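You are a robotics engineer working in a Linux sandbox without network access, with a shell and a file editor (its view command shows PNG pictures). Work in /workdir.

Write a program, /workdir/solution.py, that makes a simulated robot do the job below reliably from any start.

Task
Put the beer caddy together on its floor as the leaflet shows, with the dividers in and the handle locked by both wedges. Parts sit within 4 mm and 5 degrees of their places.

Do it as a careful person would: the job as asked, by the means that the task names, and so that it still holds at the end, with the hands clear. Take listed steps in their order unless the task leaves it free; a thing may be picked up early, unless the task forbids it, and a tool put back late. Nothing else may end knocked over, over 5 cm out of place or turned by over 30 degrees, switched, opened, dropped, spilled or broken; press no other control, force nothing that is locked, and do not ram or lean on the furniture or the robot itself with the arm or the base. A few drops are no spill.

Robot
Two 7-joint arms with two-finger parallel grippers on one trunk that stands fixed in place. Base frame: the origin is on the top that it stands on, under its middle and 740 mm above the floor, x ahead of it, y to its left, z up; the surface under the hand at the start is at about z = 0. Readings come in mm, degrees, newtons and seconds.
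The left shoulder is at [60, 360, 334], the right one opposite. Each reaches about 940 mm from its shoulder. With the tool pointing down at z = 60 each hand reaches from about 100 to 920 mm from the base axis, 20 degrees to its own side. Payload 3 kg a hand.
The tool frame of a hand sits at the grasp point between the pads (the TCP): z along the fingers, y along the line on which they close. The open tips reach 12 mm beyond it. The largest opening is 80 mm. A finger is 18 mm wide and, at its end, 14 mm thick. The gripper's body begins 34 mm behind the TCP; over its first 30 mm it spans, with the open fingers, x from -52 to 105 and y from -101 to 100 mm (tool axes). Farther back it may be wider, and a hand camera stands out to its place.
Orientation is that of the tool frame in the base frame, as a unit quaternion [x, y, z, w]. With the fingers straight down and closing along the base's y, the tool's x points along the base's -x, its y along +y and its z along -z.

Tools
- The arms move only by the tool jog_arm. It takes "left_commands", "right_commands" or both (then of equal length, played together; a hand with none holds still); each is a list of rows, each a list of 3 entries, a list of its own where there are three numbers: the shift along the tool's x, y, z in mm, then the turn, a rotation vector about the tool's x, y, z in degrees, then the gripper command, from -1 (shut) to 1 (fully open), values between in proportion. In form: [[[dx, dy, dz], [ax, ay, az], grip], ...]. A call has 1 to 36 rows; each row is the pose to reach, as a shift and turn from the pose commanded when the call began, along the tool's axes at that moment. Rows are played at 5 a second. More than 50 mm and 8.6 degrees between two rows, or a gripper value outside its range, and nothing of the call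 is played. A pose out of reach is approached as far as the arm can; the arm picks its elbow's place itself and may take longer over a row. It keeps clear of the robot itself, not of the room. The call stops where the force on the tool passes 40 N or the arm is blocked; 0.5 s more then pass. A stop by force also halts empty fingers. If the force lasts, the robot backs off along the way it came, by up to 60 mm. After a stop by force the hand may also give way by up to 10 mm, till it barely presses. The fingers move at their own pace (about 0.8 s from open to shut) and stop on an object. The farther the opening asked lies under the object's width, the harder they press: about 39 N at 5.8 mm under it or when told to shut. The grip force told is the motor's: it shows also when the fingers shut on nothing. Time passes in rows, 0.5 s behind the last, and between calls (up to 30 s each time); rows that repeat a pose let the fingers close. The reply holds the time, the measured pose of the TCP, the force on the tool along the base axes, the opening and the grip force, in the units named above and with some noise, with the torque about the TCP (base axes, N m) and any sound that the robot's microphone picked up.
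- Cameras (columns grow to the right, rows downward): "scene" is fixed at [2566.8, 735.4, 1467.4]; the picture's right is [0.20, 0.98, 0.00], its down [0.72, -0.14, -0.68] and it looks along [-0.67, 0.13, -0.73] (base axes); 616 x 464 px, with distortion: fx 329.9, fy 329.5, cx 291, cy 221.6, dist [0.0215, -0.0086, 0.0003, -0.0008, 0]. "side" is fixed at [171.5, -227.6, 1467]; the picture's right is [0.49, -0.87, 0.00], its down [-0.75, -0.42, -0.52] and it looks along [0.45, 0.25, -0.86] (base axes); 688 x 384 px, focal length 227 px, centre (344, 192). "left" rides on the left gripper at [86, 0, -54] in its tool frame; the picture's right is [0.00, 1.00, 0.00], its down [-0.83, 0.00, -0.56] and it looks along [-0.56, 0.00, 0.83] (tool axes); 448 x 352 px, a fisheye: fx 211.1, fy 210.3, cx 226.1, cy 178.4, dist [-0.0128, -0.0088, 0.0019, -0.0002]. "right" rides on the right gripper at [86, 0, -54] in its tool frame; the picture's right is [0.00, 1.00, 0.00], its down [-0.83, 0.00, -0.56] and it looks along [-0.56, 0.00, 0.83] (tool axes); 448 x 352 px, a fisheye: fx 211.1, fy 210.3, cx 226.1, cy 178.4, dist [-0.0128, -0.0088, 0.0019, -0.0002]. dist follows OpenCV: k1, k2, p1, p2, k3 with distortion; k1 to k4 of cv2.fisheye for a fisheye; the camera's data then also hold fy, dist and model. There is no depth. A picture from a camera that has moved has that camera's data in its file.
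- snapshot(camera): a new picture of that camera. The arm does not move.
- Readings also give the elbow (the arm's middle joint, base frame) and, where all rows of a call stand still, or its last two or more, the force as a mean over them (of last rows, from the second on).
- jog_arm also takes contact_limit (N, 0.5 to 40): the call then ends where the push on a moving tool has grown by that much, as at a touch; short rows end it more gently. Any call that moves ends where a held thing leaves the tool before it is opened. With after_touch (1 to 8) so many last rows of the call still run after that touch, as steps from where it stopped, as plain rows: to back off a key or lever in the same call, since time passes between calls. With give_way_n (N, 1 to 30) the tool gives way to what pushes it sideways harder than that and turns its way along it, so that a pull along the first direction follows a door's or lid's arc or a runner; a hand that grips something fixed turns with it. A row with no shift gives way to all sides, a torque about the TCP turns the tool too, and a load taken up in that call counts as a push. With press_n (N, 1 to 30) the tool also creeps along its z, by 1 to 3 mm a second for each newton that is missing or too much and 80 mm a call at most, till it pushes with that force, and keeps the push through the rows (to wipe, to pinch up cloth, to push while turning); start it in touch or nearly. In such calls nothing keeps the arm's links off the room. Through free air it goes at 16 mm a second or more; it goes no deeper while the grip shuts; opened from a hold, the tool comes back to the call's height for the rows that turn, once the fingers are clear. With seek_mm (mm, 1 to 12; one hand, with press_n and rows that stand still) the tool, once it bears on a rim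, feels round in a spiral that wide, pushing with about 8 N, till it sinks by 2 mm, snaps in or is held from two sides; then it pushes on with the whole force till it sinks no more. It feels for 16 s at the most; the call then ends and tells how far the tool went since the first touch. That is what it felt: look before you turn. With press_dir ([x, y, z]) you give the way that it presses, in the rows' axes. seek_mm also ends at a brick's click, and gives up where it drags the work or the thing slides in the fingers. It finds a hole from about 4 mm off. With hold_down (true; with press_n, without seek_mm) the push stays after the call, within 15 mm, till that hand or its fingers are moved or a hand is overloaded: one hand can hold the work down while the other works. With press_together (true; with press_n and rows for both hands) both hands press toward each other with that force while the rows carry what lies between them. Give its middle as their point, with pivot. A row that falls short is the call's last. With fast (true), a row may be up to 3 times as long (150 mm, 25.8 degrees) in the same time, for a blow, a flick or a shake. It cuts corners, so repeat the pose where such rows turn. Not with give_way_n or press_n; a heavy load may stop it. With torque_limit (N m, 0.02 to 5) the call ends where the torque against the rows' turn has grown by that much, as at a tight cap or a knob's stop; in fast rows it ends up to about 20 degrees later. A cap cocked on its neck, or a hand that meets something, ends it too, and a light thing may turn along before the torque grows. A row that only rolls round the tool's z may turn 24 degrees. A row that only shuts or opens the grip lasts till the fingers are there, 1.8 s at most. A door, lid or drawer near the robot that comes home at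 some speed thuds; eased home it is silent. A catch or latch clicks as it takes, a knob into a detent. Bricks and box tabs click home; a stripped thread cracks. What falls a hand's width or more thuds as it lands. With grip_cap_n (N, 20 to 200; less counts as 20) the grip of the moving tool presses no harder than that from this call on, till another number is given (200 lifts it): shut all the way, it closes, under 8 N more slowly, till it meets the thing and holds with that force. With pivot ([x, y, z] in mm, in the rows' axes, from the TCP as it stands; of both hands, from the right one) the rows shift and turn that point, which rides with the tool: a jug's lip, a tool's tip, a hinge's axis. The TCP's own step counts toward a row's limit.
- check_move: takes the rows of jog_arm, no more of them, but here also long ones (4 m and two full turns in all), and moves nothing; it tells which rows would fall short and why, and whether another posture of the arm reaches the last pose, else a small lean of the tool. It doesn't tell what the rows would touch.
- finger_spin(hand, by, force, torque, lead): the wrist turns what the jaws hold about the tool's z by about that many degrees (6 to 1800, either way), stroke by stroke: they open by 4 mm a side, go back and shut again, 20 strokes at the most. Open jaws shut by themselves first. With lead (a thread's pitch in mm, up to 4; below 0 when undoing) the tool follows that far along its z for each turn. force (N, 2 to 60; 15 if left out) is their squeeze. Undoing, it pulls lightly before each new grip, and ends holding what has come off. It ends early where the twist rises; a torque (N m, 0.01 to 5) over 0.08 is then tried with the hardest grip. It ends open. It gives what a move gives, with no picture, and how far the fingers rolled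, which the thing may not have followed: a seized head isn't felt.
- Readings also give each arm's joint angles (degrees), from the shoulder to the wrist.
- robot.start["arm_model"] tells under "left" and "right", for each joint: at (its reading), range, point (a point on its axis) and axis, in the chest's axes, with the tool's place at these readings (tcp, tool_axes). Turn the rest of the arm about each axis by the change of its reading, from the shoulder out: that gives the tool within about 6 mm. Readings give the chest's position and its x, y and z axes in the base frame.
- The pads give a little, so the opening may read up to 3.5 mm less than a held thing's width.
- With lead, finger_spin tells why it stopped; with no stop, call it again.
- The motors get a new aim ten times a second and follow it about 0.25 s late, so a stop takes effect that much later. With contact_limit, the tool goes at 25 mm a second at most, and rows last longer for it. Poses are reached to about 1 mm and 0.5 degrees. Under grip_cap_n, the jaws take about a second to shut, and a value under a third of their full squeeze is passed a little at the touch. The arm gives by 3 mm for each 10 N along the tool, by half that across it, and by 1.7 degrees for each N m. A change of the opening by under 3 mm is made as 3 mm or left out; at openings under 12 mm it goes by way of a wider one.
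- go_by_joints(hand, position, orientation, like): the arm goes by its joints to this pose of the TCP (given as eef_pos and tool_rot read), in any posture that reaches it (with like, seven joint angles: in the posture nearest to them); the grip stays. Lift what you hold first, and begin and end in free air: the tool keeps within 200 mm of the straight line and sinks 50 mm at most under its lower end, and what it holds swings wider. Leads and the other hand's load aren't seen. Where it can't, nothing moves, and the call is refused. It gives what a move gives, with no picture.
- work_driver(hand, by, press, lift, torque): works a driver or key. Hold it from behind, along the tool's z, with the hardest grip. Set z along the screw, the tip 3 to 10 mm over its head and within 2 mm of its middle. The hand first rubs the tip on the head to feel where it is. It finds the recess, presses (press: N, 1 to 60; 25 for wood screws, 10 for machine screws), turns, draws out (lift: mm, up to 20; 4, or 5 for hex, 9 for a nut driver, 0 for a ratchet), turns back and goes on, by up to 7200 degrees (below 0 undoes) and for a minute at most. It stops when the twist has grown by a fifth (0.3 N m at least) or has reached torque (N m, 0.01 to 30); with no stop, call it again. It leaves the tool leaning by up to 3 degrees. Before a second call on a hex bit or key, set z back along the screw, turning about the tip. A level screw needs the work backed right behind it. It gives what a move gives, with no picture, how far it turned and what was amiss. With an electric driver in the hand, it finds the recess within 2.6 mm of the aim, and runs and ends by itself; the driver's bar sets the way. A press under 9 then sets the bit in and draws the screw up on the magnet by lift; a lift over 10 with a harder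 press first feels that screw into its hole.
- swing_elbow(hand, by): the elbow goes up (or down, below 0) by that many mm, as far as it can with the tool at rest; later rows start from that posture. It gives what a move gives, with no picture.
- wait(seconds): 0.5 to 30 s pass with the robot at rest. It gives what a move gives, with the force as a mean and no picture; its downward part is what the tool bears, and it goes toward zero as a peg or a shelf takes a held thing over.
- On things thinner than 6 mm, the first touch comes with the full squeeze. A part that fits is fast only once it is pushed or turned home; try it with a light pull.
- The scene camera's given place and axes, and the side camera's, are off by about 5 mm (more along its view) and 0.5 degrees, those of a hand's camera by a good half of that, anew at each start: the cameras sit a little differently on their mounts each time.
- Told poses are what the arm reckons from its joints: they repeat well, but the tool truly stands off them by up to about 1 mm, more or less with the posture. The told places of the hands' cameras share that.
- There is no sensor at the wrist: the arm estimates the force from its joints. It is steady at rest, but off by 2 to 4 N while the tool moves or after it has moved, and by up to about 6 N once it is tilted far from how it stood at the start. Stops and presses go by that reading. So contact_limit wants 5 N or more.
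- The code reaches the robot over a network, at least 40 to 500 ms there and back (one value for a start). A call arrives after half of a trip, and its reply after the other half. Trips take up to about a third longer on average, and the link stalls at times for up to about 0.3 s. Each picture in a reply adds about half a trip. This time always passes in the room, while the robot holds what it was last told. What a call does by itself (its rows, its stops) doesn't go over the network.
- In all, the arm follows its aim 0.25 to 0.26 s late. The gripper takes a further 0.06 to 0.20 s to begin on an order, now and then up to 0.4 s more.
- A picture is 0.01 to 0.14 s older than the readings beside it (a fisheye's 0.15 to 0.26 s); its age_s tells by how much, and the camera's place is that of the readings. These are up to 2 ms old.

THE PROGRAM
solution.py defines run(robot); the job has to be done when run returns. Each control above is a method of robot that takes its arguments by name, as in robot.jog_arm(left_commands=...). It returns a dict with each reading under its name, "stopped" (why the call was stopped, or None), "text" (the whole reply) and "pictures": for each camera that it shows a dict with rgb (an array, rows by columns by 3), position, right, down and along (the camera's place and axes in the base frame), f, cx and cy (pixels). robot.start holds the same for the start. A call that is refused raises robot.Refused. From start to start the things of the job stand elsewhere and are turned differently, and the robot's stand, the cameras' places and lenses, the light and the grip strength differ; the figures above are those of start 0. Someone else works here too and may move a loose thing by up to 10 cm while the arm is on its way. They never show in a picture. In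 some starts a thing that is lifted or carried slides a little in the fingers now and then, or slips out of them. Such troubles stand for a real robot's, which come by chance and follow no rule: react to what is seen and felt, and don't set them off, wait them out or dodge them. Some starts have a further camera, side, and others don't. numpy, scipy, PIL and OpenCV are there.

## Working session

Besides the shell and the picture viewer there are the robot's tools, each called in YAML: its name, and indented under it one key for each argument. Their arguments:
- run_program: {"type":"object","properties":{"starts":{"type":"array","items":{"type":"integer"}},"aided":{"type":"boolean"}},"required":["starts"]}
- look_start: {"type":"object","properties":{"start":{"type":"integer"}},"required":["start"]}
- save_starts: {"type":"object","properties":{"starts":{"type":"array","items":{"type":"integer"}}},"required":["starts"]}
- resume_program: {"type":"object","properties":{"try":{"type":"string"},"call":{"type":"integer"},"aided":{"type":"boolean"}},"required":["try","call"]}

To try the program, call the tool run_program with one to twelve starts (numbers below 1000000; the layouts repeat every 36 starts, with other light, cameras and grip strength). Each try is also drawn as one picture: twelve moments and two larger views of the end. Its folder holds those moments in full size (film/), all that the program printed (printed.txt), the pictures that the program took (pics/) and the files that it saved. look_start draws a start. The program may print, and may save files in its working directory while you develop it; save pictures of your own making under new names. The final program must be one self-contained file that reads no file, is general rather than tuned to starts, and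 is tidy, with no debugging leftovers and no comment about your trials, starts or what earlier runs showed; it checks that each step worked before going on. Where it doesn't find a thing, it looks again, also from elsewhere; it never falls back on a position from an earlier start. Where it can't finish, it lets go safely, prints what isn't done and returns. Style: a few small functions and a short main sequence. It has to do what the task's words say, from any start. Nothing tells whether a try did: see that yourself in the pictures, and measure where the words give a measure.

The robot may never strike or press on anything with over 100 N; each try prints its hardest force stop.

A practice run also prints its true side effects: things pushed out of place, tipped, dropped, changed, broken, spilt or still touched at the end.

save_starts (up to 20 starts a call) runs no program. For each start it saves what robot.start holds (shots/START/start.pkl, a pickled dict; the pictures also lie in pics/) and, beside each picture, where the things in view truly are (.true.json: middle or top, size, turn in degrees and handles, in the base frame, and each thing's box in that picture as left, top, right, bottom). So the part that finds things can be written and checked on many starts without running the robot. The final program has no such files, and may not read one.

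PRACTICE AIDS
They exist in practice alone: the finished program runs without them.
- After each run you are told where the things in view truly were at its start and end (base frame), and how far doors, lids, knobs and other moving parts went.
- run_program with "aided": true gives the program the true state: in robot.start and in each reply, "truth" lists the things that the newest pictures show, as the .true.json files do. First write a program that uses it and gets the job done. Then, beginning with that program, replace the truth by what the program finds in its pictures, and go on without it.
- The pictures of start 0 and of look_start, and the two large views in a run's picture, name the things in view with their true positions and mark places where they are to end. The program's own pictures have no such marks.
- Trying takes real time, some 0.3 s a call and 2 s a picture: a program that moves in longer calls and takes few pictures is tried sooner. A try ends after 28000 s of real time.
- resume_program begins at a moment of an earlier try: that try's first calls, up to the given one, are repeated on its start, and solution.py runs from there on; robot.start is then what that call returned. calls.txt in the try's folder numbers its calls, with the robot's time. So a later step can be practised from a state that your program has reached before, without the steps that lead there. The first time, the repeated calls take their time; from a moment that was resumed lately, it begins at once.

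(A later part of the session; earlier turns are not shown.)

```bash
cd /workdir && cat src/d_arms.py src/e_plan.py
```

```text
# ---------------------------------------------------------------- arms

CAMERA_IN_TOOL = frame(86, 0, -54, ry=-34.2) @ frame(rz=90)
WIDE = 80
FAR = 35
MARGIN = 25
WALL_BEHIND_FLOOR = 370
DETOURS = [(50, 0, 0), (120, 0, 0), (0, 0, 35), (0, 0, 70), (0, 0, 160), (0, 0, 300), (0, 100, 100), (150, 80, 150), (0, 220, 200)]
PARKED = combinations((0, 20), [-40], [0], (105, 85), [0], [60], [-45]).T


def gaps(points, bodies, radii=0):
    """For each row of points or balls: its least distance from the bodies, as far as that is below FAR."""
    reach, axes = FAR + float(np.max(radii)), points.reshape(-1, 3).T.astype(np.float32, order="C")
    gap = np.full(axes.shape[1], reach)
    for body in bodies:
        skin = body.skin.T.astype(np.float32, order="C")
        near = np.flatnonzero(((axes > (skin - reach).min(1, keepdims=True)) & (axes < (skin + reach).max(1, keepdims=True))).all(0))
        if len(near):
            gap[near] = np.minimum(gap[near], body.distance(axes[:, near].T))
    return (gap.reshape(points.shape[:2]) - radii).min(1)


def bounds(points, bodies, radii=0):
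    """For each row of points or balls: its least distance from the bodies, the table, the trunk and the wall."""
    x, y, z = np.moveaxis(points, -1, 0)
    wall = [y - body.place[1] + WALL_BEHIND_FLOOR for body in bodies if body.shape is FLOOR]
    shoulders = np.maximum(np.hypot(x - 60, np.minimum(np.abs(y) - 290, 0)) - 65, z - 450) + 1000 * np.any(radii)
    fixed = np.min([z, np.hypot(x + z / 6, y) - 55, shoulders, *wall], 0) - radii
    return np.minimum(fixed.min(1), gaps(points, bodies, radii))


def clearance(points, centres, radii, bodies):
    return np.minimum(bounds(points, bodies), bounds(centres, bodies, radii))


@cache
def hand_skin(opening):
    return np.concatenate([body.skin for body in hand_bodies(np.eye(4), opening)])


class Arm:
    """One arm: its readings, what it holds, and its moves."""

    def __init__(self, robot, side, scene):
        self.robot, self.side, self.scene, self.other = robot, side, scene, None
        self.chain, self.mount = Chain(robot.start, side), Mount()
        self.sign = np.sign(self.chain.shoulder[1])
        self.opening, self.load, self.grip, self.failures = WIDE, None, None, 0
        self.read(robot.start)
        self.aim = self.tool

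    def told(self, reply):
        return rigid(Rotation.from_quat(reply[f"{self.side}_tool_rot"]).as_matrix(), reply[f"{self.side}_eef_pos"])

    def read(self, reply):
        self.tool = self.told(reply)
        self.joints = np.array(reply[f"{self.side}_joint angles"])
        self.force = np.array(reply[f"{self.side}_contact_force"])
        self.width = reply[f"{self.side}_grip_width"]
        if self.load and self.width < 1:
            self.load = None
            raise Trouble("the part slipped out of the fingers")
        if self.load:
            self.load.pose = self.tool @ self.grip

    def hold(self, part):
        """From now on the part rides with the hand, as it lies now."""
        self.load, self.grip = part, inv(self.tool) @ part.pose

    def varied(self, costs):
        """Costs, shuffled the more the more often the step has failed, so that it is tried in another way."""
        return costs + 1.5 * self.failures * np.random.default_rng(self.failures).random(len(costs))

    def settle(self):
        """Waits till the pictures show the arms at rest."""
        reply = self.robot.wait(seconds=0.5)
        self.read(reply)
        self.other.read(reply)

    def look(self):
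        picture = self.robot.snapshot(camera=self.side)["pictures"][self.side]
        return View(picture, self.mount, [Body(WRIST, self.other.tool)] + hand_bodies(self.tool, self.width) + hand_bodies(self.other.tool, self.other.width))

    def jog(self, tools, **options):
        """Plays tool poses as rows; False if the robot stopped on the way."""
        for rows in np.array_split(tools, len(tools) // 20 + 1):
            commands = [[step[:3], step[3:], 2 * self.opening / WIDE - 1] for step in to_step(self.aim, rows).tolist()]
            reply = self.robot.jog_arm(**{f"{self.side}_commands": commands}, **options)
            way = np.concatenate([between(a, b, 0.1, 0.1) for a, b in zip([self.aim, *rows], rows)])
            off = norm(way[:, :3, 3] - reply[f"{self.side}_eef_pos"])
            self.aim = way[off.argmin() if reply["stopped"] or off[-1] > 10 else -1]
            self.read(reply)
            if off[-1] > 10 and not reply["stopped"] or reply["stopped"] and (not options or off.min() > 3):
                self.aim = self.tool
            if reply["stopped"] or off[-1] > 10:
                return False
        return True

    def move(self, *tools, stride=20, **options):
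        """Goes straight from pose to pose, so many mm a row."""
        return self.jog(np.concatenate([between(a, b, stride, min(stride, 7)) for a, b in zip([self.aim, *tools], tools)]), **options)

    def fingers(self, opening):
        self.opening = opening
        if opening:
            self.load = None
        self.move(self.aim)

    def swing(self, joints):
        """Goes to a posture, all joints in step; a way that bends far is done in halves."""
        way = np.linspace(self.joints, joints, 11)
        tools = self.chain.forward(way)[0]
        places, short = tools[:, :3, 3], np.abs(joints - self.joints).max() < 12
        straight = norm(places - np.linspace(*places[::10], 11)).max() < 120 and places[:, 2].min() > places[::10, 2].min() - 30
        if (straight or short) and self.go_by_joints(tools[-1], joints):
            if np.abs(joints - self.joints).max() > 45:
                self.go_by_joints(tools[0], way[0])
                raise Trouble(f"the {self.side} arm took another posture")
        elif not short:
            self.swing(way[5])
            self.swing(joints)
        elif not self.move(tools[-1]):
            raise Trouble(f"the {self.side} arm may not go there")

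    def go_by_joints(self, tool, joints):
        """False if the robot refuses."""
        try:
            reply = self.robot.go_by_joints(hand=self.side, position=tool[:3, 3].tolist(), like=joints.tolist(),
                                            orientation=Rotation.from_matrix(tool[:3, :3]).as_quat().tolist())
        except self.robot.Refused:
            return False
        arrived = max(apart(tool, self.told(reply))) < 5
        self.aim = tool if arrived else self.told(reply)
        self.read(reply)
        if not arrived:
            raise Trouble(f"the {self.side} arm was stopped on its way")
        return True

    def extent(self, joints):
        """For rows of joint angles: points on the hand and its load, and the centres and radii of the arm's balls."""
        skin = hand_skin(round(self.width))
        skin = np.r_[skin, placed(self.grip, self.load.shape.skin)] if self.load else skin
        return placed(self.chain.forward(joints)[0], skin), *self.chain.balls(joints)

    def elbow_room(self, joints, postures):
        """For rows of joint angles: the least distance from the other arm in any of its postures."""
        points, centres, radii = self.extent(joints)
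        radii = radii - MARGIN * (norm(centres[0] - self.chain.shoulder) < 110)
        hands = [body for tool in self.other.chain.forward(postures)[0] for body in hand_bodies(tool, self.other.width)]
        return np.min([gaps(points, hands), gaps(centres, hands, radii),
                       self.other.chain.distance(postures, points[:, ::5]),
                       self.other.chain.distance(postures, centres, radii)], 0)

    def room(self, joints, avoid=()):
        """For rows of joint angles: the free space round the arm; the other one counts as it stands and in these postures."""
        return np.minimum(clearance(*self.extent(joints), [body for body in self.scene if body is not self.load]),
                          self.elbow_room(joints, np.array([self.other.joints, *avoid])))

    def collides(self, tools, bodies):
        """Whether the hand or the arm would touch the bodies at any of these poses close by."""
        centres, radii = self.chain.balls(self.chain.solve(tools, self.joints)[0])
        return min(*gaps(placed(tools, hand_skin(round(self.width))), bodies), *gaps(centres, bodies, radii)) < -2

    def route(self, goal, margin=MARGIN):
        """The quickest clear chain of postures that ends in the goal; empty if there is none."""
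        ends = np.array([self.joints, goal])
        tight = self.room(ends)
        if tight[1] <= 0:
            return []

        def roomy(joints):
            return self.room(joints) >= np.minimum(tight - 0.2 * np.abs(tight) - 2 + np.abs(joints[:, None] - ends) @ SWEEP / 60, margin).min(1)

        def clear(a, b):
            way = np.linspace(a, b, int(np.abs(a - b) @ SWEEP / 20) + 2)
            return roomy(way[::5]).all() and roomy(way).all()

        if clear(*ends):
            return ends[1:]
        nodes = self.stations(ends)
        nodes = np.r_[ends, nodes[roomy(nodes)]]
        times, checked = np.abs(nodes[:, None] - nodes).max(2) + 30, set()
        for _ in range(300):
            before, path = dijkstra(times, indices=1, return_predecessors=True)[1], [0]
            while before[path[-1]] >= 0:
                path.append(before[path[-1]])
            legs = [leg for leg in zip(path, path[1:]) if leg not in checked]
            if not path[1:]:
                break
            if not legs:
                return nodes[path[1:]]
            checked.add(legs[0])
            if not clear(*nodes[list(legs[0])]):
                times[legs[0]] = times[legs[0][::-1]] = 0
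        return self.route(goal, 10) if margin > 10 else []

    def stations(self, ends):
        """Postures round the way between two: with the hand higher up, drawn back or anyhow."""
        way = np.linspace(*ends, 5).repeat(len(DETOURS), 0)
        tools = self.chain.forward(way)[0]
        back, near, up = np.tile(DETOURS, (5, 1)).T
        tools[:, :3, 3] += near[:, None] * unit((self.chain.shoulder - tools[:, :3, 3]) * (1, 1, 0))
        found = self.chain.solve(frame(z=up) @ tools @ frame(z=-back), way)[0]
        found = np.r_[found, np.random.default_rng(0).normal(found.repeat(2, 0), 15)]
        return found[(self.chain.spare(found).min(1) > 4) & (self.chain.strain(found) < 2)]

    def go(self, goal):
        """Goes to a posture; False if there is no clear way."""
        route = self.route(goal)
        for joints in route:
            self.swing(joints)
        return len(route) > 0

    def travel(self, goal, then=()):
        """Goes to a posture; the other arm first makes way if it is near that one or those that are to follow."""
        postures = np.array([goal, *then])
        crowded = self.elbow_room(np.r_[postures, np.linspace(self.joints, goal, 6)[1:]], self.other.joints[None]).min() < MARGIN
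        if crowded or not self.go(goal):
            self.other.make_way(postures)
            if not self.go(goal):
                raise Trouble(f"there is no clear way for the {self.side} arm")

    def reach(self, postures, costs=0, avoid=()):
        """Goes to the best of the postures that leaves room, also for those postures of the other arm; False if there is none."""
        costs = costs + self.chain.strain(postures) + np.abs(postures - self.joints).max(1, initial=0) / 300
        failed = []
        for goal in postures[np.argsort(self.varied(costs))]:
            if all(np.abs(goal - other).max() > 30 for other in failed) and self.room(goal[None], avoid)[0] > MARGIN:
                if self.go(goal):
                    return True
                failed.append(goal)
        return False

    def park(self, avoid=()):
        return self.reach(np.r_[PARKED, np.where(np.arange(7) < 6, PARKED, self.joints)], avoid=avoid)

    def make_way(self, avoid=()):
        """Parks if the hand is empty; the other arm goes first if it shuts this one in."""
        if not self.load and not self.park(avoid):
            self.other.park()
            self.park(avoid)

    def face(self, pose, target, distance, sides, slant, lowest=0, avoid=(), rolls=(0,)):
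        """Turns the camera on a target in the pose's axes, as nearly as it can from one of those sides and that slant from the vertical."""
        scale, side, lean, roll = combinations((0.85, 1, 1.2, 1.5), np.min(sides) + np.arange(0, 360, 20), range(-30, 16, 15), rolls)
        turn = np.abs((side[:, None] - sides + 180) % 360 - 180).min(1)
        tools = pose @ frame(*target, rx=180, rz=side) @ frame(ry=-slant - lean) @ frame(z=-distance * scale, rz=90 + roll)
        bodies = self.scene + [Body(shape, self.other.tool) for shape in (PALM, WRIST)]
        hidden = np.any([body.hides(pose[:3] @ (*target, 1), tools[:, :3, 3], -1) for body in bodies if body is not self.other.load], 0)
        tools = tools @ inv(CAMERA_IN_TOOL)
        high = placed(tools, hand_skin(WIDE))[..., 2].min(1) > lowest
        index, postures = self.chain.postures(tools[high])
        return self.reach(postures, ((4 * np.log(scale)) ** 2 + (turn / 30) ** 2 + (lean / 14) ** 2 + 12 * hidden)[high][index], avoid)


# ---------------------------------------------------------------- grasps

def grasps(places, tilts, rolls=(0,), turn=0):
    """Tool poses on a part and their costs, from places (x, z, cost) and tilts in and out of the part's plane."""
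    rows = [(*place, *rest) for place, *rest in product(places, tilts, rolls, (0, 180))]
    x, z, cost, tilt, roll, side = np.array(rows).T
    poses = frame(x, 0, z, rx=roll, rz=turn) @ frame(ry=tilt) @ frame(rx=180, rz=side)
    return poses, cost + (tilt / 40) ** 2 + np.abs(roll) / 3


def both(*values):
    return [sign * value for value in values for sign in ((1, -1) if value else (1,))]


GRASPS = {
    PANEL: grasps([(8, 128, 0)], both(0, 10, 20, 30, 38)),
    SLAT: grasps([(x, 6, abs(x) / 60) for x in both(0, 29, 64)] + [(x, 12, 4) for x in both(95)],
                 both(0, 8, 16, 25, 35, 45), both(0, 8, 16)),
    LONG: grasps([(x, z, abs(x) / 60 + z / 8 - 4) for x in both(0, 9, 18, 52, 85) for z in (38, 43)], both(0, 4, 8, 12, 16, 25)),
    SHORT: grasps([(x, 36, 0) for x in both(55)], both(0, 10, 20, 28, 34, 40), both(0, 6, 12, 18, 23, 28, 33)),
    HANDLE: grasps([(x, z, z / 4 + abs(x) / 100) for x in both(20, 105, 129) for z in (6, 10)], both(0, 15, 25, 35, 45)),
    WEDGE: grasps([(0, 26, 0)], both(0, 4, 8, 12, 16, 19, 22, 26), turn=90),
}
PRESSES = {
    PANEL: grasps([(2, 155, 0)], both(0, 10)),
    SLAT: grasps([(0, 27, 0)], both(0, 10, 16)),
    LONG: grasps([(0, 61, 0)], both(0, 10)),
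    SHORT: grasps([(x, 58, abs(x) / 10) for x in both(0, 12)], both(0, 10), both(0, 8, 16), turn=90),
    WEDGE: grasps([(1, 45, 0)], both(0, 10), both(0, 8), turn=90),
}
MIDDLE = grasps([(x, 6, 0) for x in both(20)], both(0, 15))
WIDTH = {PANEL: 12, SLAT: 9, LONG: 5, SHORT: 5, HANDLE: 20, WEDGE: 21}
GAPE = {PANEL: 50, SLAT: 22, LONG: 24, SHORT: 34, HANDLE: 28, WEDGE: 34}
BACK = frame(z=-60)
LIFT = frame(z=50)
Hold = namedtuple("Hold", "cost arm part pose grasp joints")


def square(grasps):
    return np.abs(grasps[:, :3, 1]).max(1) > 0.9999


def squared(grasp):
    """The grasp once the pads have turned the part flat between them."""
    closing = grasp[:3, 1]
    return rigid(Rotation.align_vectors([np.round(closing)], [closing])[0].as_matrix() @ grasp[:3, :3], grasp[:3, 3])


def way_back(stops):
    """The axis of the goal that points to where the part comes from."""
    return np.round(unit(stops[0, :3, 3]))


def holds(arm, part, pose, stops=None, choice=None, shut=False):
    """The grasps, best first, with which the arm can lift the part from the pose, or bring it there by way of the stops."""
    poses, costs = choice or GRASPS[part.shape]
    if stops is None:
        tools = np.stack([pose @ poses @ BACK, pose @ poses, LIFT @ pose @ poses], 1)
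    else:
        tools = pose @ stops[[0, -2, -1]] @ poses[:, None]
        behind = poses[:, :3, 3] @ way_back(stops) > (part.shape.skin @ way_back(stops)).max() - 40
        in_sight = arm.sign * tools[:, 0, 1, 2] < (0.45 if choice else 0.3)
        costs = np.where(behind & in_sight & (square(poses) | bool(choice)), costs, np.inf)
    skin = hand_skin(0 if shut else GAPE[part.shape])
    bodies = [body for body in arm.scene if body is not part]
    points = placed(tools[:, 1 if stops is None else 2], skin)
    free = np.isfinite(costs) & (np.minimum(gaps(placed(poses, skin), [Body(part.shape, np.eye(4))]), bounds(points, bodies)) > 0.5)
    index, joints = arm.chain.postures(tools[free, 0], both(0, 20, 45, 70))
    index, chain = np.flatnonzero(free)[index], joints[:, None]
    for k in (1, 2):
        joints, solved = arm.chain.solve(tools[index, k], chain[:, -1])
        index, chain = index[solved], np.concatenate([chain, joints[:, None]], 1)[solved]
    balls = arm.chain.balls(chain.reshape(-1, 7))
    room = clearance(placed(tools[index].reshape(-1, 4, 4), skin[skin[:, 2] < -20]), *balls, bodies)
    room = np.minimum(room, arm.other.chain.distance(PARKED[:1], *balls) - 8).reshape(-1, 3).min(1)
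    costs = arm.varied(costs)[index] + arm.chain.strain(chain.reshape(-1, 7)).reshape(-1, 3).max(1) + 12 / room.clip(0.1)
    best = {}
    for k in np.argsort(costs):
        if room[k] > 2:
            best.setdefault(index[k], Hold(costs[k], arm, part, pose, poses[index[k]], chain[k]))
    return list(best.values())


def as_held(arm):
    """The grasps that equal the one with which the arm holds its load."""
    twins = arm.load.shape.twins
    return twins @ inv(arm.grip), np.zeros(len(twins))


def side_by_side(shape, grasp, others, margin=8):
    """Which of the other grasps leave room beside a hand that holds the part with the first one."""
    hand = hand_bodies(grasp, GAPE[shape]) + [Body(WRIST, grasp)]
    return gaps(placed(others, np.r_[hand_skin(GAPE[shape]), WRIST.skin]), hand) > margin


def next_grasps(arm, grasp, puts):
    """What the other hand is to grip next, None for nothing, so that this grasp leads to one of the puts; cheapest first."""
    found = []
    for put in puts[:16]:
        shape = put.part.shape
        wanted = shape.twins @ put.grasp
        if put.arm is not arm:
            found += [(put.cost + 2, other) for other in wanted[side_by_side(shape, grasp, wanted)]]
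        elif (np.add(*apart(grasp, wanted)) < 3).any():
            found.append((put.cost, None))
    for put in [] if found else puts[:3]:
        poses, costs = GRASPS[shape]
        poses = (HALF_TURNS[:, None] @ poses[square(poses) & (costs < 4)]).reshape(-1, 4, 4)
        poses = thinned(poses[shape.distance(poses[:, :3, 3]) < 0], 60)
        poses = poses[side_by_side(shape, grasp, poses)]
        for wanted in shape.twins @ put.grasp:
            found += [(put.cost + 6, other) for other in poses[side_by_side(shape, wanted, poses)]]
    return sorted(found, key=lambda choice: choice[0])


def meetings(giver, grasp, centre):
    """Postures of both arms, the best first, in which the other hand can go for the giver's load with that grasp."""
    taker = giver.other
    heading, dip, spin = combinations((-50, -25, 0, 25), (0, 20, 40, 60), range(0, 360, 45))
    parts = frame(rz=taker.sign * (90 + heading)) @ frame(ry=90 + dip) @ frame(rz=spin) @ giver.grip
    parts[:, :3, 3] = centre
    givers, first = giver.chain.postures(parts @ inv(giver.grip))
    takers, second = taker.chain.postures(parts @ grasp)
    backed, solved = taker.chain.solve(parts[takers] @ grasp @ BACK, second)
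    bodies = [body for body in giver.scene if body is not giver.load]
    solved &= clearance(*taker.extent(backed), bodies) > MARGIN
    costs = giver.chain.strain(first)[:, None] + taker.chain.strain(second) + taker.chain.strain(backed)
    pairs = np.argwhere((givers[:, None] == takers) & solved & (clearance(*giver.extent(first), bodies) > MARGIN)[:, None])
    for i, j in sorted(pairs, key=lambda pair: costs[tuple(pair)]):
        if taker.elbow_room(second[[j]], first[[i]])[0] > 8:
            yield first[i], backed[j]
```

```bash
cd /workdir && cat src/f_job.py src/g_main.py src/x_dev.py
```

```text
# ---------------------------------------------------------------- the leaflet's steps

# goals: the part's pose on the caddy's floor, or equal ones; stops: the poses on its way in, seen from the goal;
# watch: target, distance, sides and slant for the other hand's camera, in the goal's axes.
Step = namedtuple("Step", "name shape goals stops watch")
LAY_READY = Step("handle", HANDLE, frame(-10, 194, rz=(0, 180)), frame(z=(50, 0.5)), ((0, 0, 30), 300, (-90, 90), 55))
STEPS = [
    *(Step("end panel", PANEL, [frame(108 * end, 0, 134, rz=90 * end)], frame(z=(55, 20, 9, -0.5)),
           ((0, 8, -84), 240, 90 - 45 * end, 50)) for end in (1, -1)),
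    *(Step("slat", SLAT, [frame(0, 71.5 * side, z, rz=90 - 90 * side)], frame(z=(245 - z, 192 - z, 155 - z, 138 - z, -0.5)),
           ((0, 0, 120 - z), 280, (-90, 90), 58)) for z in (28, 66, 104) for side in (-1, 1)),
    Step("long divider", LONG, frame(0, 0, 51, rz=(0, 180)),
         frame((0, 0, 0, 2.8, 0.8), (70, 0, 0, 0, 0), (255, 130, 14, 5.5, -0.5), ry=(0, 0, 2.5, 2.5, 0)), ((0, 0, 80), 270, (-90, 90), 60)),
    *(Step("short divider", SHORT, [frame(34 * end, 0, 54, rz=90 * end)], frame(z=(150, 120, 92, 75, 34)),
           ((0, 0, 86), 280, (40, 140), 50)) for end in (1, -1)),
    Step("handle", HANDLE, [frame(0, 0, 243.2)], frame((-268, -260, -236, -48, -24, 0), 0, (40, 0, 0, 0, 0, 0)), ((-114, 0, 0), 200, 300, 65)),
    *(Step("wedge", WEDGE, [frame(124.8 * end, 0, 252.4, rz=90 - 90 * end)], frame((4, 3, 3, 1.5), 0, (79, 36, 25, 14)),
           ((0, 0, 9), 190, (-40, 40), 65)) for end in (-1, 1)),
]
KIT = {LEAFLET: 1, PANEL: 2, HANDLE: 1, SLAT: 6, LONG: 1, SHORT: 2, WEDGE: 2}
FROM_ABOVE = {"left": [((200, -40, 60), 430, 125, 35), ((-220, -40, 60), 450, 80, 35), ((-200, 0, 60), 430, 10, 25)],
              "right": [((-250, 0, 60), 420, 60, 15), ((220, -30, 60), 430, 200, 30), ((320, 0, 40), 390, 150, 22)]}
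FROM_NEAR = {"left": [((x, -30, 0), 250, side, 30) for x, side in ((-60, 20), (0, 90), (60, 160))],
             "right": [((x, -30, 0), 250, side, 30) for x, side in ((0, 270), (60, 180), (-40, 90))]}
MOUNT_ERROR = (4, 4, 6, 0.6, 0.6, 0.6)
ARM_ERROR = (0.5, 0.5, 0.5, 0.1, 0.1, 0.1)
NUDGES = 0.5 * np.array([(0, 0, 0), (0, 0, 0), (0, 1, 0), (0, -1, 0), (1, 0, 1), (-1, 0, -1), (0, 2, 0), (0, -2, 0), (2, 0, 2), (-2, 0, -2)])
FAR_HOLE = ((102, 0, 0), 200, 240, 65)
FACE_ON = ((0, 0, 0), 240, (-90, 90), 85)
HANDLE_END = ((135, 0, 12), 190, (-55, 55), 55)
FOOT = frame(z=-127)
SWAY = 9


def stances(shape):
    if shape is LEAFLET:
        return [frame(z=138, rx=30.2)]
    return [frame(z=shape.high[2] + (0 if shape in (FLOOR, HANDLE) else 3.7))]


def short_of(part, pose, way):
    """How far any point of the part is still back from a pose, on the way by which it comes in."""
    return ((placed(inv(pose) @ part.pose, part.shape.skin) - part.shape.skin) @ way).max()


def best(holds_found):
    return sorted(holds_found, key=lambda hold: hold.cost)


class Job:
    """The two arms, and what they know of the table."""

    def __init__(self, robot):
        self.scene, self.built, self.homes, self.floor, self.source = [], [], {}, None, None
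        self.left, self.right = self.arms = [Arm(robot, side, self.scene) for side in ("left", "right")]
        self.left.other, self.right.other = self.right, self.left

    def look(self, *arms):
        arms[0].settle()
        return [arm.look() for arm in arms]

    def find_floor(self):
        for arm in self.arms:
            arm.move(frame(z=max(450 - arm.aim[2, 3], 0)) @ arm.aim, stride=40)
        views = self.look(*self.arms)
        found = Search(views, (550, -50), (330, 450)).find(FLOOR, stances(FLOOR), [], 1)
        if not found:
            raise Trouble("the caddy's floor is not in sight")
        self.floor = found[0]
        self.floor.pose = self.floor.pose @ frame(rz=0 if self.floor.pose[0, 0] > 0 else 180)
        self.scene[:] = self.built[:] = [self.floor]
        return views

    def calibrate(self, views):
        """Fits the cameras' mounts together with the parts."""
        bodies = [body for body in self.scene if body.shape is not LEAFLET]
        loose = {arm.mount: MOUNT_ERROR for arm in self.arms} | {body: resting(body.shape) for body in bodies}
        self.floor.pose = frame(*self.floor.place[:2], rz=to_step(np.eye(4), self.floor.pose)[5]) @ stances(FLOOR)[0]
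        loose[self.floor] = (8, 8, 0.1, 0.02, 0.02, 2)
        fit(views, bodies, self.scene, loose, (5, 4, 3, 2, 1.5))
        fit(views, bodies, self.scene, loose | {view: ARM_ERROR for view in views}, (1.5, 1, 1))

    def lacking(self, shape):
        return KIT[shape] - sum(body.shape is shape for body in self.scene)

    def search(self, views, shapes):
        """Adds to the scene what it still lacks of these shapes."""
        search = Search(views, self.floor.place + (10, -45, 0), (400, 260))
        for shape in filter(self.lacking, shapes):
            self.scene += search.find(shape, stances(shape), self.scene, self.lacking(shape))

    def tour(self, sights, lowest):
        """Pictures of points that are given in the axes of the caddy's floor, taken from above that height."""
        views = []
        for arm in self.arms:
            for sight in sights[arm.side]:
                if arm.face(self.floor.pose, *sight, lowest):
                    views += self.look(arm)
            arm.park()
        return views

    def survey(self):
        views = self.find_floor()
        self.right.park()
        for sights, lowest, shapes in ((FROM_ABOVE, 330, (LEAFLET, PANEL)), (FROM_NEAR, 130, KIT)):
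            views += self.tour(sights, lowest)
            self.calibrate(views)
            self.search(views, shapes)
        self.calibrate(views)

    def look_again(self):
        """Forgets the loose things that are no longer where they were, and searches for what is lacking."""
        views = self.tour(FROM_ABOVE, 330)
        fit(views, self.built, self.scene, {view: ARM_ERROR for view in views}, (1.5, 1))
        for body in [body for body in self.scene if body not in self.built]:
            if support(body, views, self.scene) < 0.8:
                fit(views, [body], self.scene, {body: (2, 2, 0.3, 0.1, 0.1, 1)}, (2, 1))
                print('again', body.place, round(support(body, views, self.scene), 2))
            if support(body, views, self.scene) < (0.78 if body.shape in (SLAT, HANDLE) else 0.4):
                self.scene.remove(body)
        self.search(views, KIT)
        if any(map(self.lacking, KIT)):
            self.search(views + self.tour(FROM_NEAR, 130), KIT)

    def puts(self, step, part, arms, choice=None):
        """The holds with which the arms can put the part in."""
        return best(hold for arm in arms for goal in self.floor.pose @ step.goals for hold in holds(arm, part, goal, step.stops, choice))

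    def choose(self, step):
        """The best hold for picking up a part for the step."""
        parts = [body for body in self.scene if body.shape is step.shape and body not in self.built]
        if not parts:
            raise Trouble(f"no {step.name} is in sight")
        puts, plans = self.puts(step, parts[0], self.arms), []
        for pick in best(hold for part in parts for arm in self.arms for hold in holds(arm, part, part.pose)):
            if not puts or plans and pick.cost + puts[0].cost > plans[0].cost:
                break
            costs = [cost for cost, _ in next_grasps(pick.arm, squared(pick.grasp), puts)]
            plans = best(plans + [pick._replace(cost=pick.cost + min(costs, default=np.inf))])
        if not plans or plans[0].cost == np.inf:
            raise Trouble(f"no {step.name} can be gripped")
        return plans[0]

    def pick(self, hold):
        arm, part, swing = hold.arm, hold.part, 100 / hold.part.shape.high[0]
        arm.travel(hold.joints[0], hold.joints)
        y, yaw = combinations(range(-9, 10), swing * np.arange(-4, 4.1, 0.8))
        views, others = self.look(arm), set(self.scene) - {part}
        seen = best_match(part.shape, part.pose @ frame(y=y, rz=yaw), views, others, (swing / 3, 1, 0.3, 0.5, 0.1, swing), [FLIP], 0.4)
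        if not seen or norm(seen.place - part.place) > 6 and not arm.failures:
            raise Trouble("the part is no longer where it was seen")
        print('pick', arm.side, part.place, 'moved', to_step(part.pose, seen.pose))
        grasp = FLIP @ hold.grasp if apart(part.pose, seen.pose)[1] > 90 else hold.grasp
        self.source = part.pose = seen.pose
        self.grab(arm, part, grasp)
        arm.move(LIFT @ arm.aim, stride=6)
        arm.grip = inv(squared(grasp))
        return arm

    def grab(self, arm, part, grasp):
        arm.opening = GAPE[part.shape]
        arm.move(part.pose @ grasp @ BACK)
        if arm.move(part.pose @ grasp, contact_limit=10):
            arm.fingers(0)
            print('width', arm.width, 'force', arm.force)
            if 1 < arm.width < WIDTH[part.shape] + 14:
                return arm.hold(part)
        self.let_go(arm, part)
        raise Trouble("the fingers missed the part")

    def let_go(self, arm, part, *way):
        arm.fingers(GAPE[part.shape])
        arm.move(*way or [arm.aim @ BACK])
        arm.fingers(WIDE)

    def watch(self, arm):
        """Pictures from both hands, squared with the caddy; notes how its end panels lean and where its handle lies."""
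        views = self.look(arm, arm.other)
        loose = {view: ARM_ERROR for view in views}
        for body, home in self.homes.items():
            if body.shape is PANEL:
                settle_on(body, home @ FOOT @ frame(rx=both(*np.arange(0, 4.1, 0.4))) @ inv(FOOT), views, self.scene)
                settle_on(body, body.pose @ FOOT @ frame(rx=both(0, 0.14)) @ inv(FOOT), views, self.scene)
            if body.shape is HANDLE:
                loose[body] = (1, 0.3, 0.1, 0.05, 0.05, 0.1)
        fit(views, self.built, self.scene, loose, (3, 2, 1.5, 1))
        return views

    def measure(self, arm, doubt=0.0):
        """Finds out from both cameras how the load lies in the hand; with more doubt it takes more to believe that it has slid."""
        part, views, grasp = arm.load, self.watch(arm), squared(inv(arm.grip))
        expected = part.pose
        part.pose, closing, others = arm.tool @ inv(grasp), np.abs(grasp[:3, 1]), set(self.scene) - {part}
        slid, play, firm = Body(part.shape, part.pose), np.r_[1, 1, 1, 0.05 + closing], np.r_[0.25 + 0.75 * closing, 0.05 + 0.15 * closing]
        fit(views, [part], others, {part: firm}, (2, 1.5, 1))
        fit(views, [slid], others, {slid: play}, (4, 3, 2, 1.5, 1))
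        if (share := support(slid, views, others)) < 0.7:
            x, z, turn = combinations(range(-24, 25, 3), range(-24, 25, 3), both(*range(0, 90 if arm.failures else 19, 3)))
            grips = np.r_[frame(x, 0, z, ry=turn) @ inv(grasp), inv(grasp) @ frame(x=range(-100, 101, 2))]
            grips = grips[part.shape.distance(inv(grips)[:, :3, 3]) < 11]
            slid = best_match(part.shape, arm.tool @ grips, views, others, play, [FLIP] * (part.shape is WEDGE), share + 0.1) or slid
        gain = lead(slid, part, views, others)
        if lead(slid, part, views, others) > doubt:
            part.pose = slid.pose
        fit(views, self.built + [part], self.scene, {part: firm} | {view: ARM_ERROR for view in views}, (1, 1))
        print('in hand', round(support(part, views, others), 2), to_step(expected, part.pose), round(gain, 2))
        if support(part, views, others) < 0.33:
            raise Trouble("the part in the hand is not to be made out")
        arm.hold(part)

    def hand_over(self, giver, step):
        taker, part = giver.other, giver.load
        choices = next_grasps(giver, inv(giver.grip), self.puts(step, part, self.arms))
        centre = self.floor.place + (-60, 70, 430)
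        for grasp, *postures in ((grasp, *pair) for _, grasp in choices if grasp is not None for pair in meetings(giver, grasp, centre)):
            giver.travel(postures[0])
            expected = part.pose
            taker.face(expected, *FACE_ON, rolls=range(0, 360, 90))
            self.measure(giver)
            if max(apart(expected, part.pose)) > 5:
                return giver
            taker.travel(postures[1])
            self.grab(taker, part, grasp)
            self.let_go(giver, part)
            giver.park()
            return taker
        raise Trouble("the part cannot be handed over")

    def carry(self, arm, step):
        """Brings the load to the start of its way in, with a grip that suits; gives that hold."""
        for _ in range(5):
            puts = self.puts(step, arm.load, [arm], as_held(arm))
            if not puts:
                arm = self.hand_over(arm, step)
                continue
            arm.grip = inv(puts[0].grasp)
            arm.travel(puts[0].joints[0], puts[0].joints)
            arm.other.face(puts[0].pose, *step.watch, avoid=puts[0].joints)
            self.measure(arm)
            if max(apart(puts[0].grasp, inv(arm.grip))) < 5:
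                return puts[0]
        raise Trouble("no grip on the part lets it go in")

    def sways(self):
        """How far the end panels lean along the caddy, at the height of the handle."""
        return [(panel.pose - home)[:3] @ (0, 0, 109.5, 1) @ self.floor.pose[:3, 0]
                for panel, home in self.homes.items() if panel.shape is PANEL]

    def seat(self, put):
        """The part's goal; that of a wedge moves with the panel and the handle beside it."""
        if put.part.shape is not WEDGE:
            return put.pose
        panel, handle = (to_step(put.pose, body.pose @ inv(home) @ put.pose) for body, home in self.homes.items()
                         if body.shape is not WEDGE and body.distance(put.pose[:3, 3]) < 40)
        return put.pose @ frame((panel[0] + handle[0]) / 2, handle[1])

    def advance(self, put, before, stop, way):
        """Takes the load from one stop to the next; where it catches, it is drawn back and aimed a little aside."""
        arm, part = put.arm, put.part
        for nudge in frame(*(NUDGES * (1 - np.abs(way))).T):
            start, end = tools = self.seat(put) @ nudge @ [before, stop] @ inv(arm.grip)
            if apart(put.grasp, inv(arm.grip))[1] > 12 or arm.collides(tools, self.built):
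                break
            arm.move(start, stride=3)
            free = arm.move(end, stride=max(2, apart(before, stop)[0] / 10), contact_limit=8)
            pressed = arm.force
            self.measure(arm, doubt=0.17)
            lag = short_of(part, self.seat(put) @ stop, way)
            print('stop', stop[:3, 3], 'nudge', nudge[:3, 3], free, pressed, 'lag', lag.round(1), 'sway', np.array(self.sways()), 'off', to_step(self.seat(put) @ stop, part.pose))
            if lag < 3.2 and np.abs(self.sways()).max(initial=0) < 14:
                return
            arm.move(start, stride=5)
        raise Trouble("the part does not go in")

    def insert(self, put, step):
        """Takes the load along the step's stops and lets go; if it does not go in, it is taken out again."""
        arm, part, back = put.arm, put.part, [put.arm.aim]
        try:
            for before, stop in zip(step.stops, step.stops[1:]):
                if part.shape is HANDLE and apart(before, stop)[0] > 100:
                    arm.other.face(put.pose, *FAR_HOLE, avoid=put.joints)
                self.advance(put, before, stop, way_back(step.stops))
                back.insert(0, arm.aim)
        except Trouble:
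            if arm.load:
                arm.move(*back, stride=5)
                raise
        if part.shape is HANDLE:
            arm.move(self.along(max(self.sways(), key=abs, default=0)) @ arm.aim, arm.aim, stride=2, contact_limit=8)
        self.let_go(arm, part, *[] if part.shape is HANDLE else back[-2:])

    def along(self, shift):
        """A shift along the caddy."""
        return frame(*shift * self.floor.pose[:3, 0])

    def check(self, put, way):
        """How far short of its place a part has come to rest."""
        part, views, goal = put.part, self.watch(put.arm), self.seat(put)
        settle_on(part, goal @ frame(*np.outer(way, np.arange(max(short_of(part, goal, way), 0) + 3))), views, self.scene)
        fit(views, [part], self.scene, {part: (1,) * 6}, (1.5, 1, 1))
        print('placed', to_step(goal, part.pose), round(support(part, views, self.scene), 2), np.array(self.sways()))
        return short_of(part, goal, way) if support(part, views, self.scene) > 0.36 else np.inf

    def press(self, put):
        """Pushes a part down with the tips of the shut fingers; True if they feel it at its place."""
        arm, part, goal = put.arm, put.part, self.seat(put)
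        found = holds(arm, part, goal, frame(z=(70, 0)), PRESSES[part.shape], shut=True)
        if not found:
            raise Trouble("there is no room to push the part home")
        arm.fingers(0)
        arm.travel(found[0].joints[0], found[0].joints)
        start, home = arm.aim, goal @ found[0].grasp
        arm.move(frame(z=-10) @ home, stride=3, contact_limit=12)
        depth = home[2, 3] - arm.tool[2, 3]
        print('pressed', arm.force, depth.round(1))
        arm.move(start)
        arm.fingers(WIDE)
        return abs(depth) < 3

    def place(self, step):
        arm = next((arm for arm in self.arms if arm.load), None) or self.pick(self.choose(step))
        put = self.carry(arm, step)
        self.insert(put, step)
        if step.shape is not HANDLE and (self.check(put, way_back(step.stops)) > 3 or step.shape is WEDGE) and not self.press(put):
            raise Trouble("the part is not at its place")
        if step is not LAY_READY:
            self.homes[put.part], put.part.pose = put.pose, self.seat(put)
            self.built.append(put.part)

    def centre_handle(self):
        """Looks at the handle from its ends, and slides it to the middle in such a way that it draws the end panels upright."""
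        handle = next(body for body in self.built if body.shape is HANDLE)
        home = self.homes[handle]
        for _ in range(4):
            for arm, end in zip(self.arms, (home @ FLIP, home)):
                arm.face(end, *HANDLE_END)
            views = self.watch(self.left)
            settle_on(handle, home @ frame(x=both(*np.arange(0, 36, 0.7))), views, self.scene)
            off = to_step(home, handle.pose)[0]
            print('centre', off.round(1), np.array(self.sways()))
            if abs(off) < 2 and np.abs(self.sways()).max() < 3:
                return
            hold = best(hold for arm in self.arms for hold in holds(arm, handle, handle.pose, choice=MIDDLE))[0]
            hold.arm.travel(hold.joints[0], hold.joints)
            self.grab(hold.arm, handle, hold.grasp)
            hold.arm.load, middle = None, self.along(-off) @ hold.arm.aim
            hold.arm.move(*(self.along(shift) @ middle for shift in (-SWAY, SWAY, 0)), stride=2, contact_limit=10)
            print('slid', hold.arm.force, apart(middle, hold.arm.aim)[0].round(1))
            hold.arm.move(middle, stride=2)
            self.let_go(hold.arm, handle)
            handle.pose = home
        raise Trouble("the handle does not stay in the middle")

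    def retry(self, action, *details):
        """Does the action; after a trouble it clears the empty hands away, looks again and tries anew."""
        for failures in range(5):
            self.left.failures = self.right.failures = failures
            try:
                if failures:
                    self.withdraw()
                    if self.floor and not (self.left.load or self.right.load):
                        self.look_again()
                return action(*details)
            except Trouble as trouble:
                print('TROUBLE', trouble)
                last = trouble
        raise last

    def withdraw(self):
        for arm in [arm for arm in self.arms if not arm.load]:
            arm.fingers(max(arm.opening, 25))
            arm.make_way()
            arm.fingers(WIDE)

    def set_down(self):
        """Puts a part that is still in a hand back where it came from, or else down where it is."""
        for arm in [arm for arm in self.arms if arm.load]:
            part = arm.load
            with suppress(Trouble):
                for hold in holds(arm, part, self.source, frame(z=(60, 0)), as_held(arm))[:1]:
                    arm.travel(hold.joints[0], hold.joints)
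            with suppress(Trouble):
                arm.move(frame(z=-part.skin[:, 2].min()) @ arm.aim, contact_limit=6)
            self.let_go(arm, part)

    def mount(self, step):
        """Does a step; a handle that no hand can push all the way in is left to be centred from its middle."""
        if step.shape is HANDLE and not self.puts(step, Body(HANDLE, None), self.arms):
            step = step._replace(stops=step.stops[:-1])
        self.retry(self.place, step)
        if step is not LAY_READY and step.shape in (HANDLE, WEDGE):
            self.retry(self.centre_handle)


def run(robot):
    job, to_do = Job(robot), list(STEPS)
    try:
        job.retry(job.survey)
        job.mount(LAY_READY)
        while to_do:
            job.mount(to_do[0])
            to_do.pop(0)
    except (Trouble, robot.Refused) as trouble:
        print(f"Stopped because {trouble}. Not done: {', '.join(step.name for step in to_do)}.")
    for action in (job.set_down, job.withdraw):
        with suppress(Trouble, robot.Refused):
            action()


import pickle, time, traceback, os
np.set_printoptions(suppress=True, precision=1, linewidth=200, floatmode='fixed')
SHAPES = dict(FLOOR=FLOOR, LEAFLET=LEAFLET, PANEL=PANEL, SLAT=SLAT, LONG=LONG, SHORT=SHORT, HANDLE=HANDLE, WEDGE=WEDGE)
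NAME = {v: k for k, v in SHAPES.items()}
def state(job):
    return dict(scene=[(NAME[b.shape], b.pose, b in job.built) for b in job.scene], homes={job.scene.index(b): p for b, p in job.homes.items()},
        arms={a.side: dict(mount=a.mount.pose, aim=a.aim, tool=a.tool, width=a.width, joints=a.joints, opening=a.opening, grip=a.grip, load=job.scene.index(a.load) if a.load in job.scene else None) for a in job.arms})
def restore(job, st):
    for n, p, built in st['scene']:
        b = Body(SHAPES[n], np.array(p)); job.scene.append(b)
        if built: job.built.append(b)
        if n == 'FLOOR': job.floor = b
    job.homes.update({job.scene[k]: p for k, p in st['homes'].items()})
    for a in job.arms:
        d = st['arms'][a.side]; a.mount.pose = np.array(d['mount']); a.opening = d['opening']; a.aim = np.array(d['aim'])
        if d['load'] is not None: a.load = job.scene[d['load']]; a.grip = np.array(d['grip'])
class Spy:
    def __init__(s, robot): s.robot = robot; s.start = robot.start; s.Refused = robot.Refused; s.log = []; s.job = None
    def __getattr__(s, name):
        def call(**kw):
            e = dict(name=name, kw=kw, state=state(s.job), where=[f.name for f in traceback.extract_stack()[-6:-1]]); s.log.append(e)
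            try: r = getattr(s.robot, name)(**kw)
            except s.Refused as x: print('REFUSED', name, x); e['refused'] = str(x); raise
            e['reply'] = r; s.clock = r.get('clock', getattr(s, '__dict__').get('clock'))
            extra = [l for l in r['text'].split('\n') if l and not l.startswith(('left', 'right', 'chest', 'clock', 'hardest', 'stops so'))] if name != 'snapshot' else []
            if extra: print('  #%d' % len(s.log), ' '.join(extra)[:230])
            return r
        return call
_run, _init, _mount, _survey = run, Job.__init__, Job.mount, Job.survey
def run(robot):
    spy = Spy(robot); marks = {}
    def init(job, r):
        _init(job, r); spy.job = job
    def mount(job, step):
        k = next((k for k, s in enumerate(STEPS) if s is step), -1)
        if k in SKIP.get(round(robot.start['left_eef_pos'][0]), ()) or k >= LAST or RESUME and k < FIRST: return
        if k < 0: print('\nFOUND', [(NAME[b.shape], *b.place.round(1).tolist()) for b in job.scene])
        print(f'== step {k} {step.name} call {len(spy.log)} clock {spy.__dict__.get("clock")} cpu {time.process_time():.0f}'); marks[k] = (sum('reply' in e for e in spy.log), state(job))
        _mount(job, step)
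    Job.__init__, Job.mount = init, mount
    if RESUME: Job.survey = lambda job: restore(job, pickle.loads(RESUME))
    try: _run(spy)
    except Exception: print('CRASH', traceback.format_exc()[-900:])
    pickle.dump(dict(log=spy.log, marks=marks), open('log.pkl', 'wb'))
    print('cpu', round(time.process_time()), '\n' + '-' * 2048)
SKIP = {}
```

```bash
cd /workdir && ls runs | tr '\n' ' '; echo; grep -l -i "slip\|left the tool\|leaves" runs/*/printed.txt; grep -h -i "slip\|left the\|thud" runs/*/printed.txt | cut -c1-200 | sort | uniq -c | sort -rn | head -20; cat dg.py | head -60
```

```text
002_start1 004_start0 005_start2 006_start2 007_start2 007_start3 008_start0 008_start1 008_start13 008_start18 008_start20 008_start26 009_start2 010_start18 010_start21 010_start28 010_start6 011_start18 011_start28 011_start6 012_start0 012_start2 013_start0 013_start2 013_start3 013_start4 014_start0 014_start1 014_start2 014_start3 015_start2 015_start3 015_start4 015_start5 016_start6 016_start7 016_start8 016_start9 017_start10 017_start11 017_start12 017_start14 017_start15 018_start18 019_start16 019_start17 019_start19 019_start22 019_start54 019_start62 
runs/009_start2/printed.txt
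runs/013_start0/printed.txt
runs/014_start2/printed.txt
runs/015_start4/printed.txt
runs/017_start10/printed.txt
runs/017_start12/printed.txt
runs/017_start15/printed.txt
runs/019_start22/printed.txt
runs/019_start54/printed.txt
     11 TROUBLE the part slipped out of the fingers
      2 <run_path>.Trouble: the part slipped out of the fingers
      2     raise Trouble("the part slipped out of the fingers")
      1 Stopped because the part slipped out of the fingers. Not done: slat, long divider, short divider, short divider, handle, wedge, wedge.
      1   #94 stopped in row 7 (left hand): the held thing left the tool; the commanded pose is now the measured one
      1   #88 stopped in row 7 (left hand): the held thing left the tool; the commanded pose is now the measured one
      1   #698 heard: thud stopped (right hand): the held thing left the tool; the commanded pose is now the measured one
      1   #641 stopped in row 8 (right hand): the held thing left the tool; the commanded pose is now the measured one
      1   #60 stopped in row 7 (left hand): the held thing left the tool; the commanded pose is now the measured one
      1   #432 stopped (right hand): the held thing left the tool; the commanded pose is now the measured one
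      1   #431 stopped in row 7 (right hand): the held thing left the tool; the commanded pose is now the measured one
      1   #425 stopped in row 7 (left hand): the held thing left the tool; the commanded pose is now the measured one
      1   #40 stopped (right hand): the held thing left the tool; the commanded pose is now the measured one
      1   #398 stopped in row 8 (left hand): the held thing left the tool; the commanded pose is now the measured one
      1   #386 stopped in row 8 (left hand): the held thing left the tool; the commanded pose is now the measured one
      1   #292 stopped in row 8 (left hand): the held thing left the tool; the commanded pose is now the measured one
      1   #115 stopped in row 9 (left hand): the held thing left the tool; the commanded pose is now the measured one
import sys,glob,re
for d in sorted(glob.glob('/workdir/runs/'+sys.argv[1])):
    out=[]; 
    for l in open(d+'/printed.txt'):
        if m:=re.match(r'== step (\S+) .*call (\d+)',l): out.append(f'[{m[1]}@{m[2]}]')
        elif 'TROUBLE' in l or 'CRASH' in l or 'Stopped b' in l: out.append('!!'+l.split('TROUBLE')[-1].strip()[:40])
        elif l.startswith('REFUSED'): out.append('R')
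        elif m:=re.match(r'\s+#(\d+) (.*)',l): out.append('#'+m[1]+('t' if 'force on the tool changed' in l and 'heard' not in l else ' '+m[2][:70]))
        elif m:=re.search(r'lag (\S+) sway \[(.*?)\]',l):
            if float(m[1])>=3.2 or max([abs(float(x)) for x in m[2].split()]+[0])>=8: out.append(f'lag{m[1]}'+(f'sw{[round(float(x)) for x in m[2].split()]}' if max([abs(float(x)) for x in m[2].split()]+[0])>=8 else ''))
        elif m:=re.search(r'in hand (\S+) \[(.*?)\]',l):
            v=[float(x) for x in m[2].split()]
            if max(map(abs,v))>4 or float(m[1])<.42: out.append(f'hand{m[1]}{[round(x) for x in v]}'.replace(' ',''))
        elif m:=re.search(r'placed \[(.*?)\] (\S+)',l):
            v=[float(x) for x in m[1].split()]
            if max(map(abs,v))>2.5 or float(m[2])<.45: out.append(f'placed{m[2]}{[round(x) for x in v]}'.replace(' ',''))
        elif l.startswith(('pressed','centre','slid')): out.append(re.sub(' +',' ',l.strip()))
    print(d.split('/')[-1],re.sub(r'(\[\S+@\d+\] )+(?=\[\S+@)','',' '.join(out)).replace('R R','RR').replace('R R','RR'))
```

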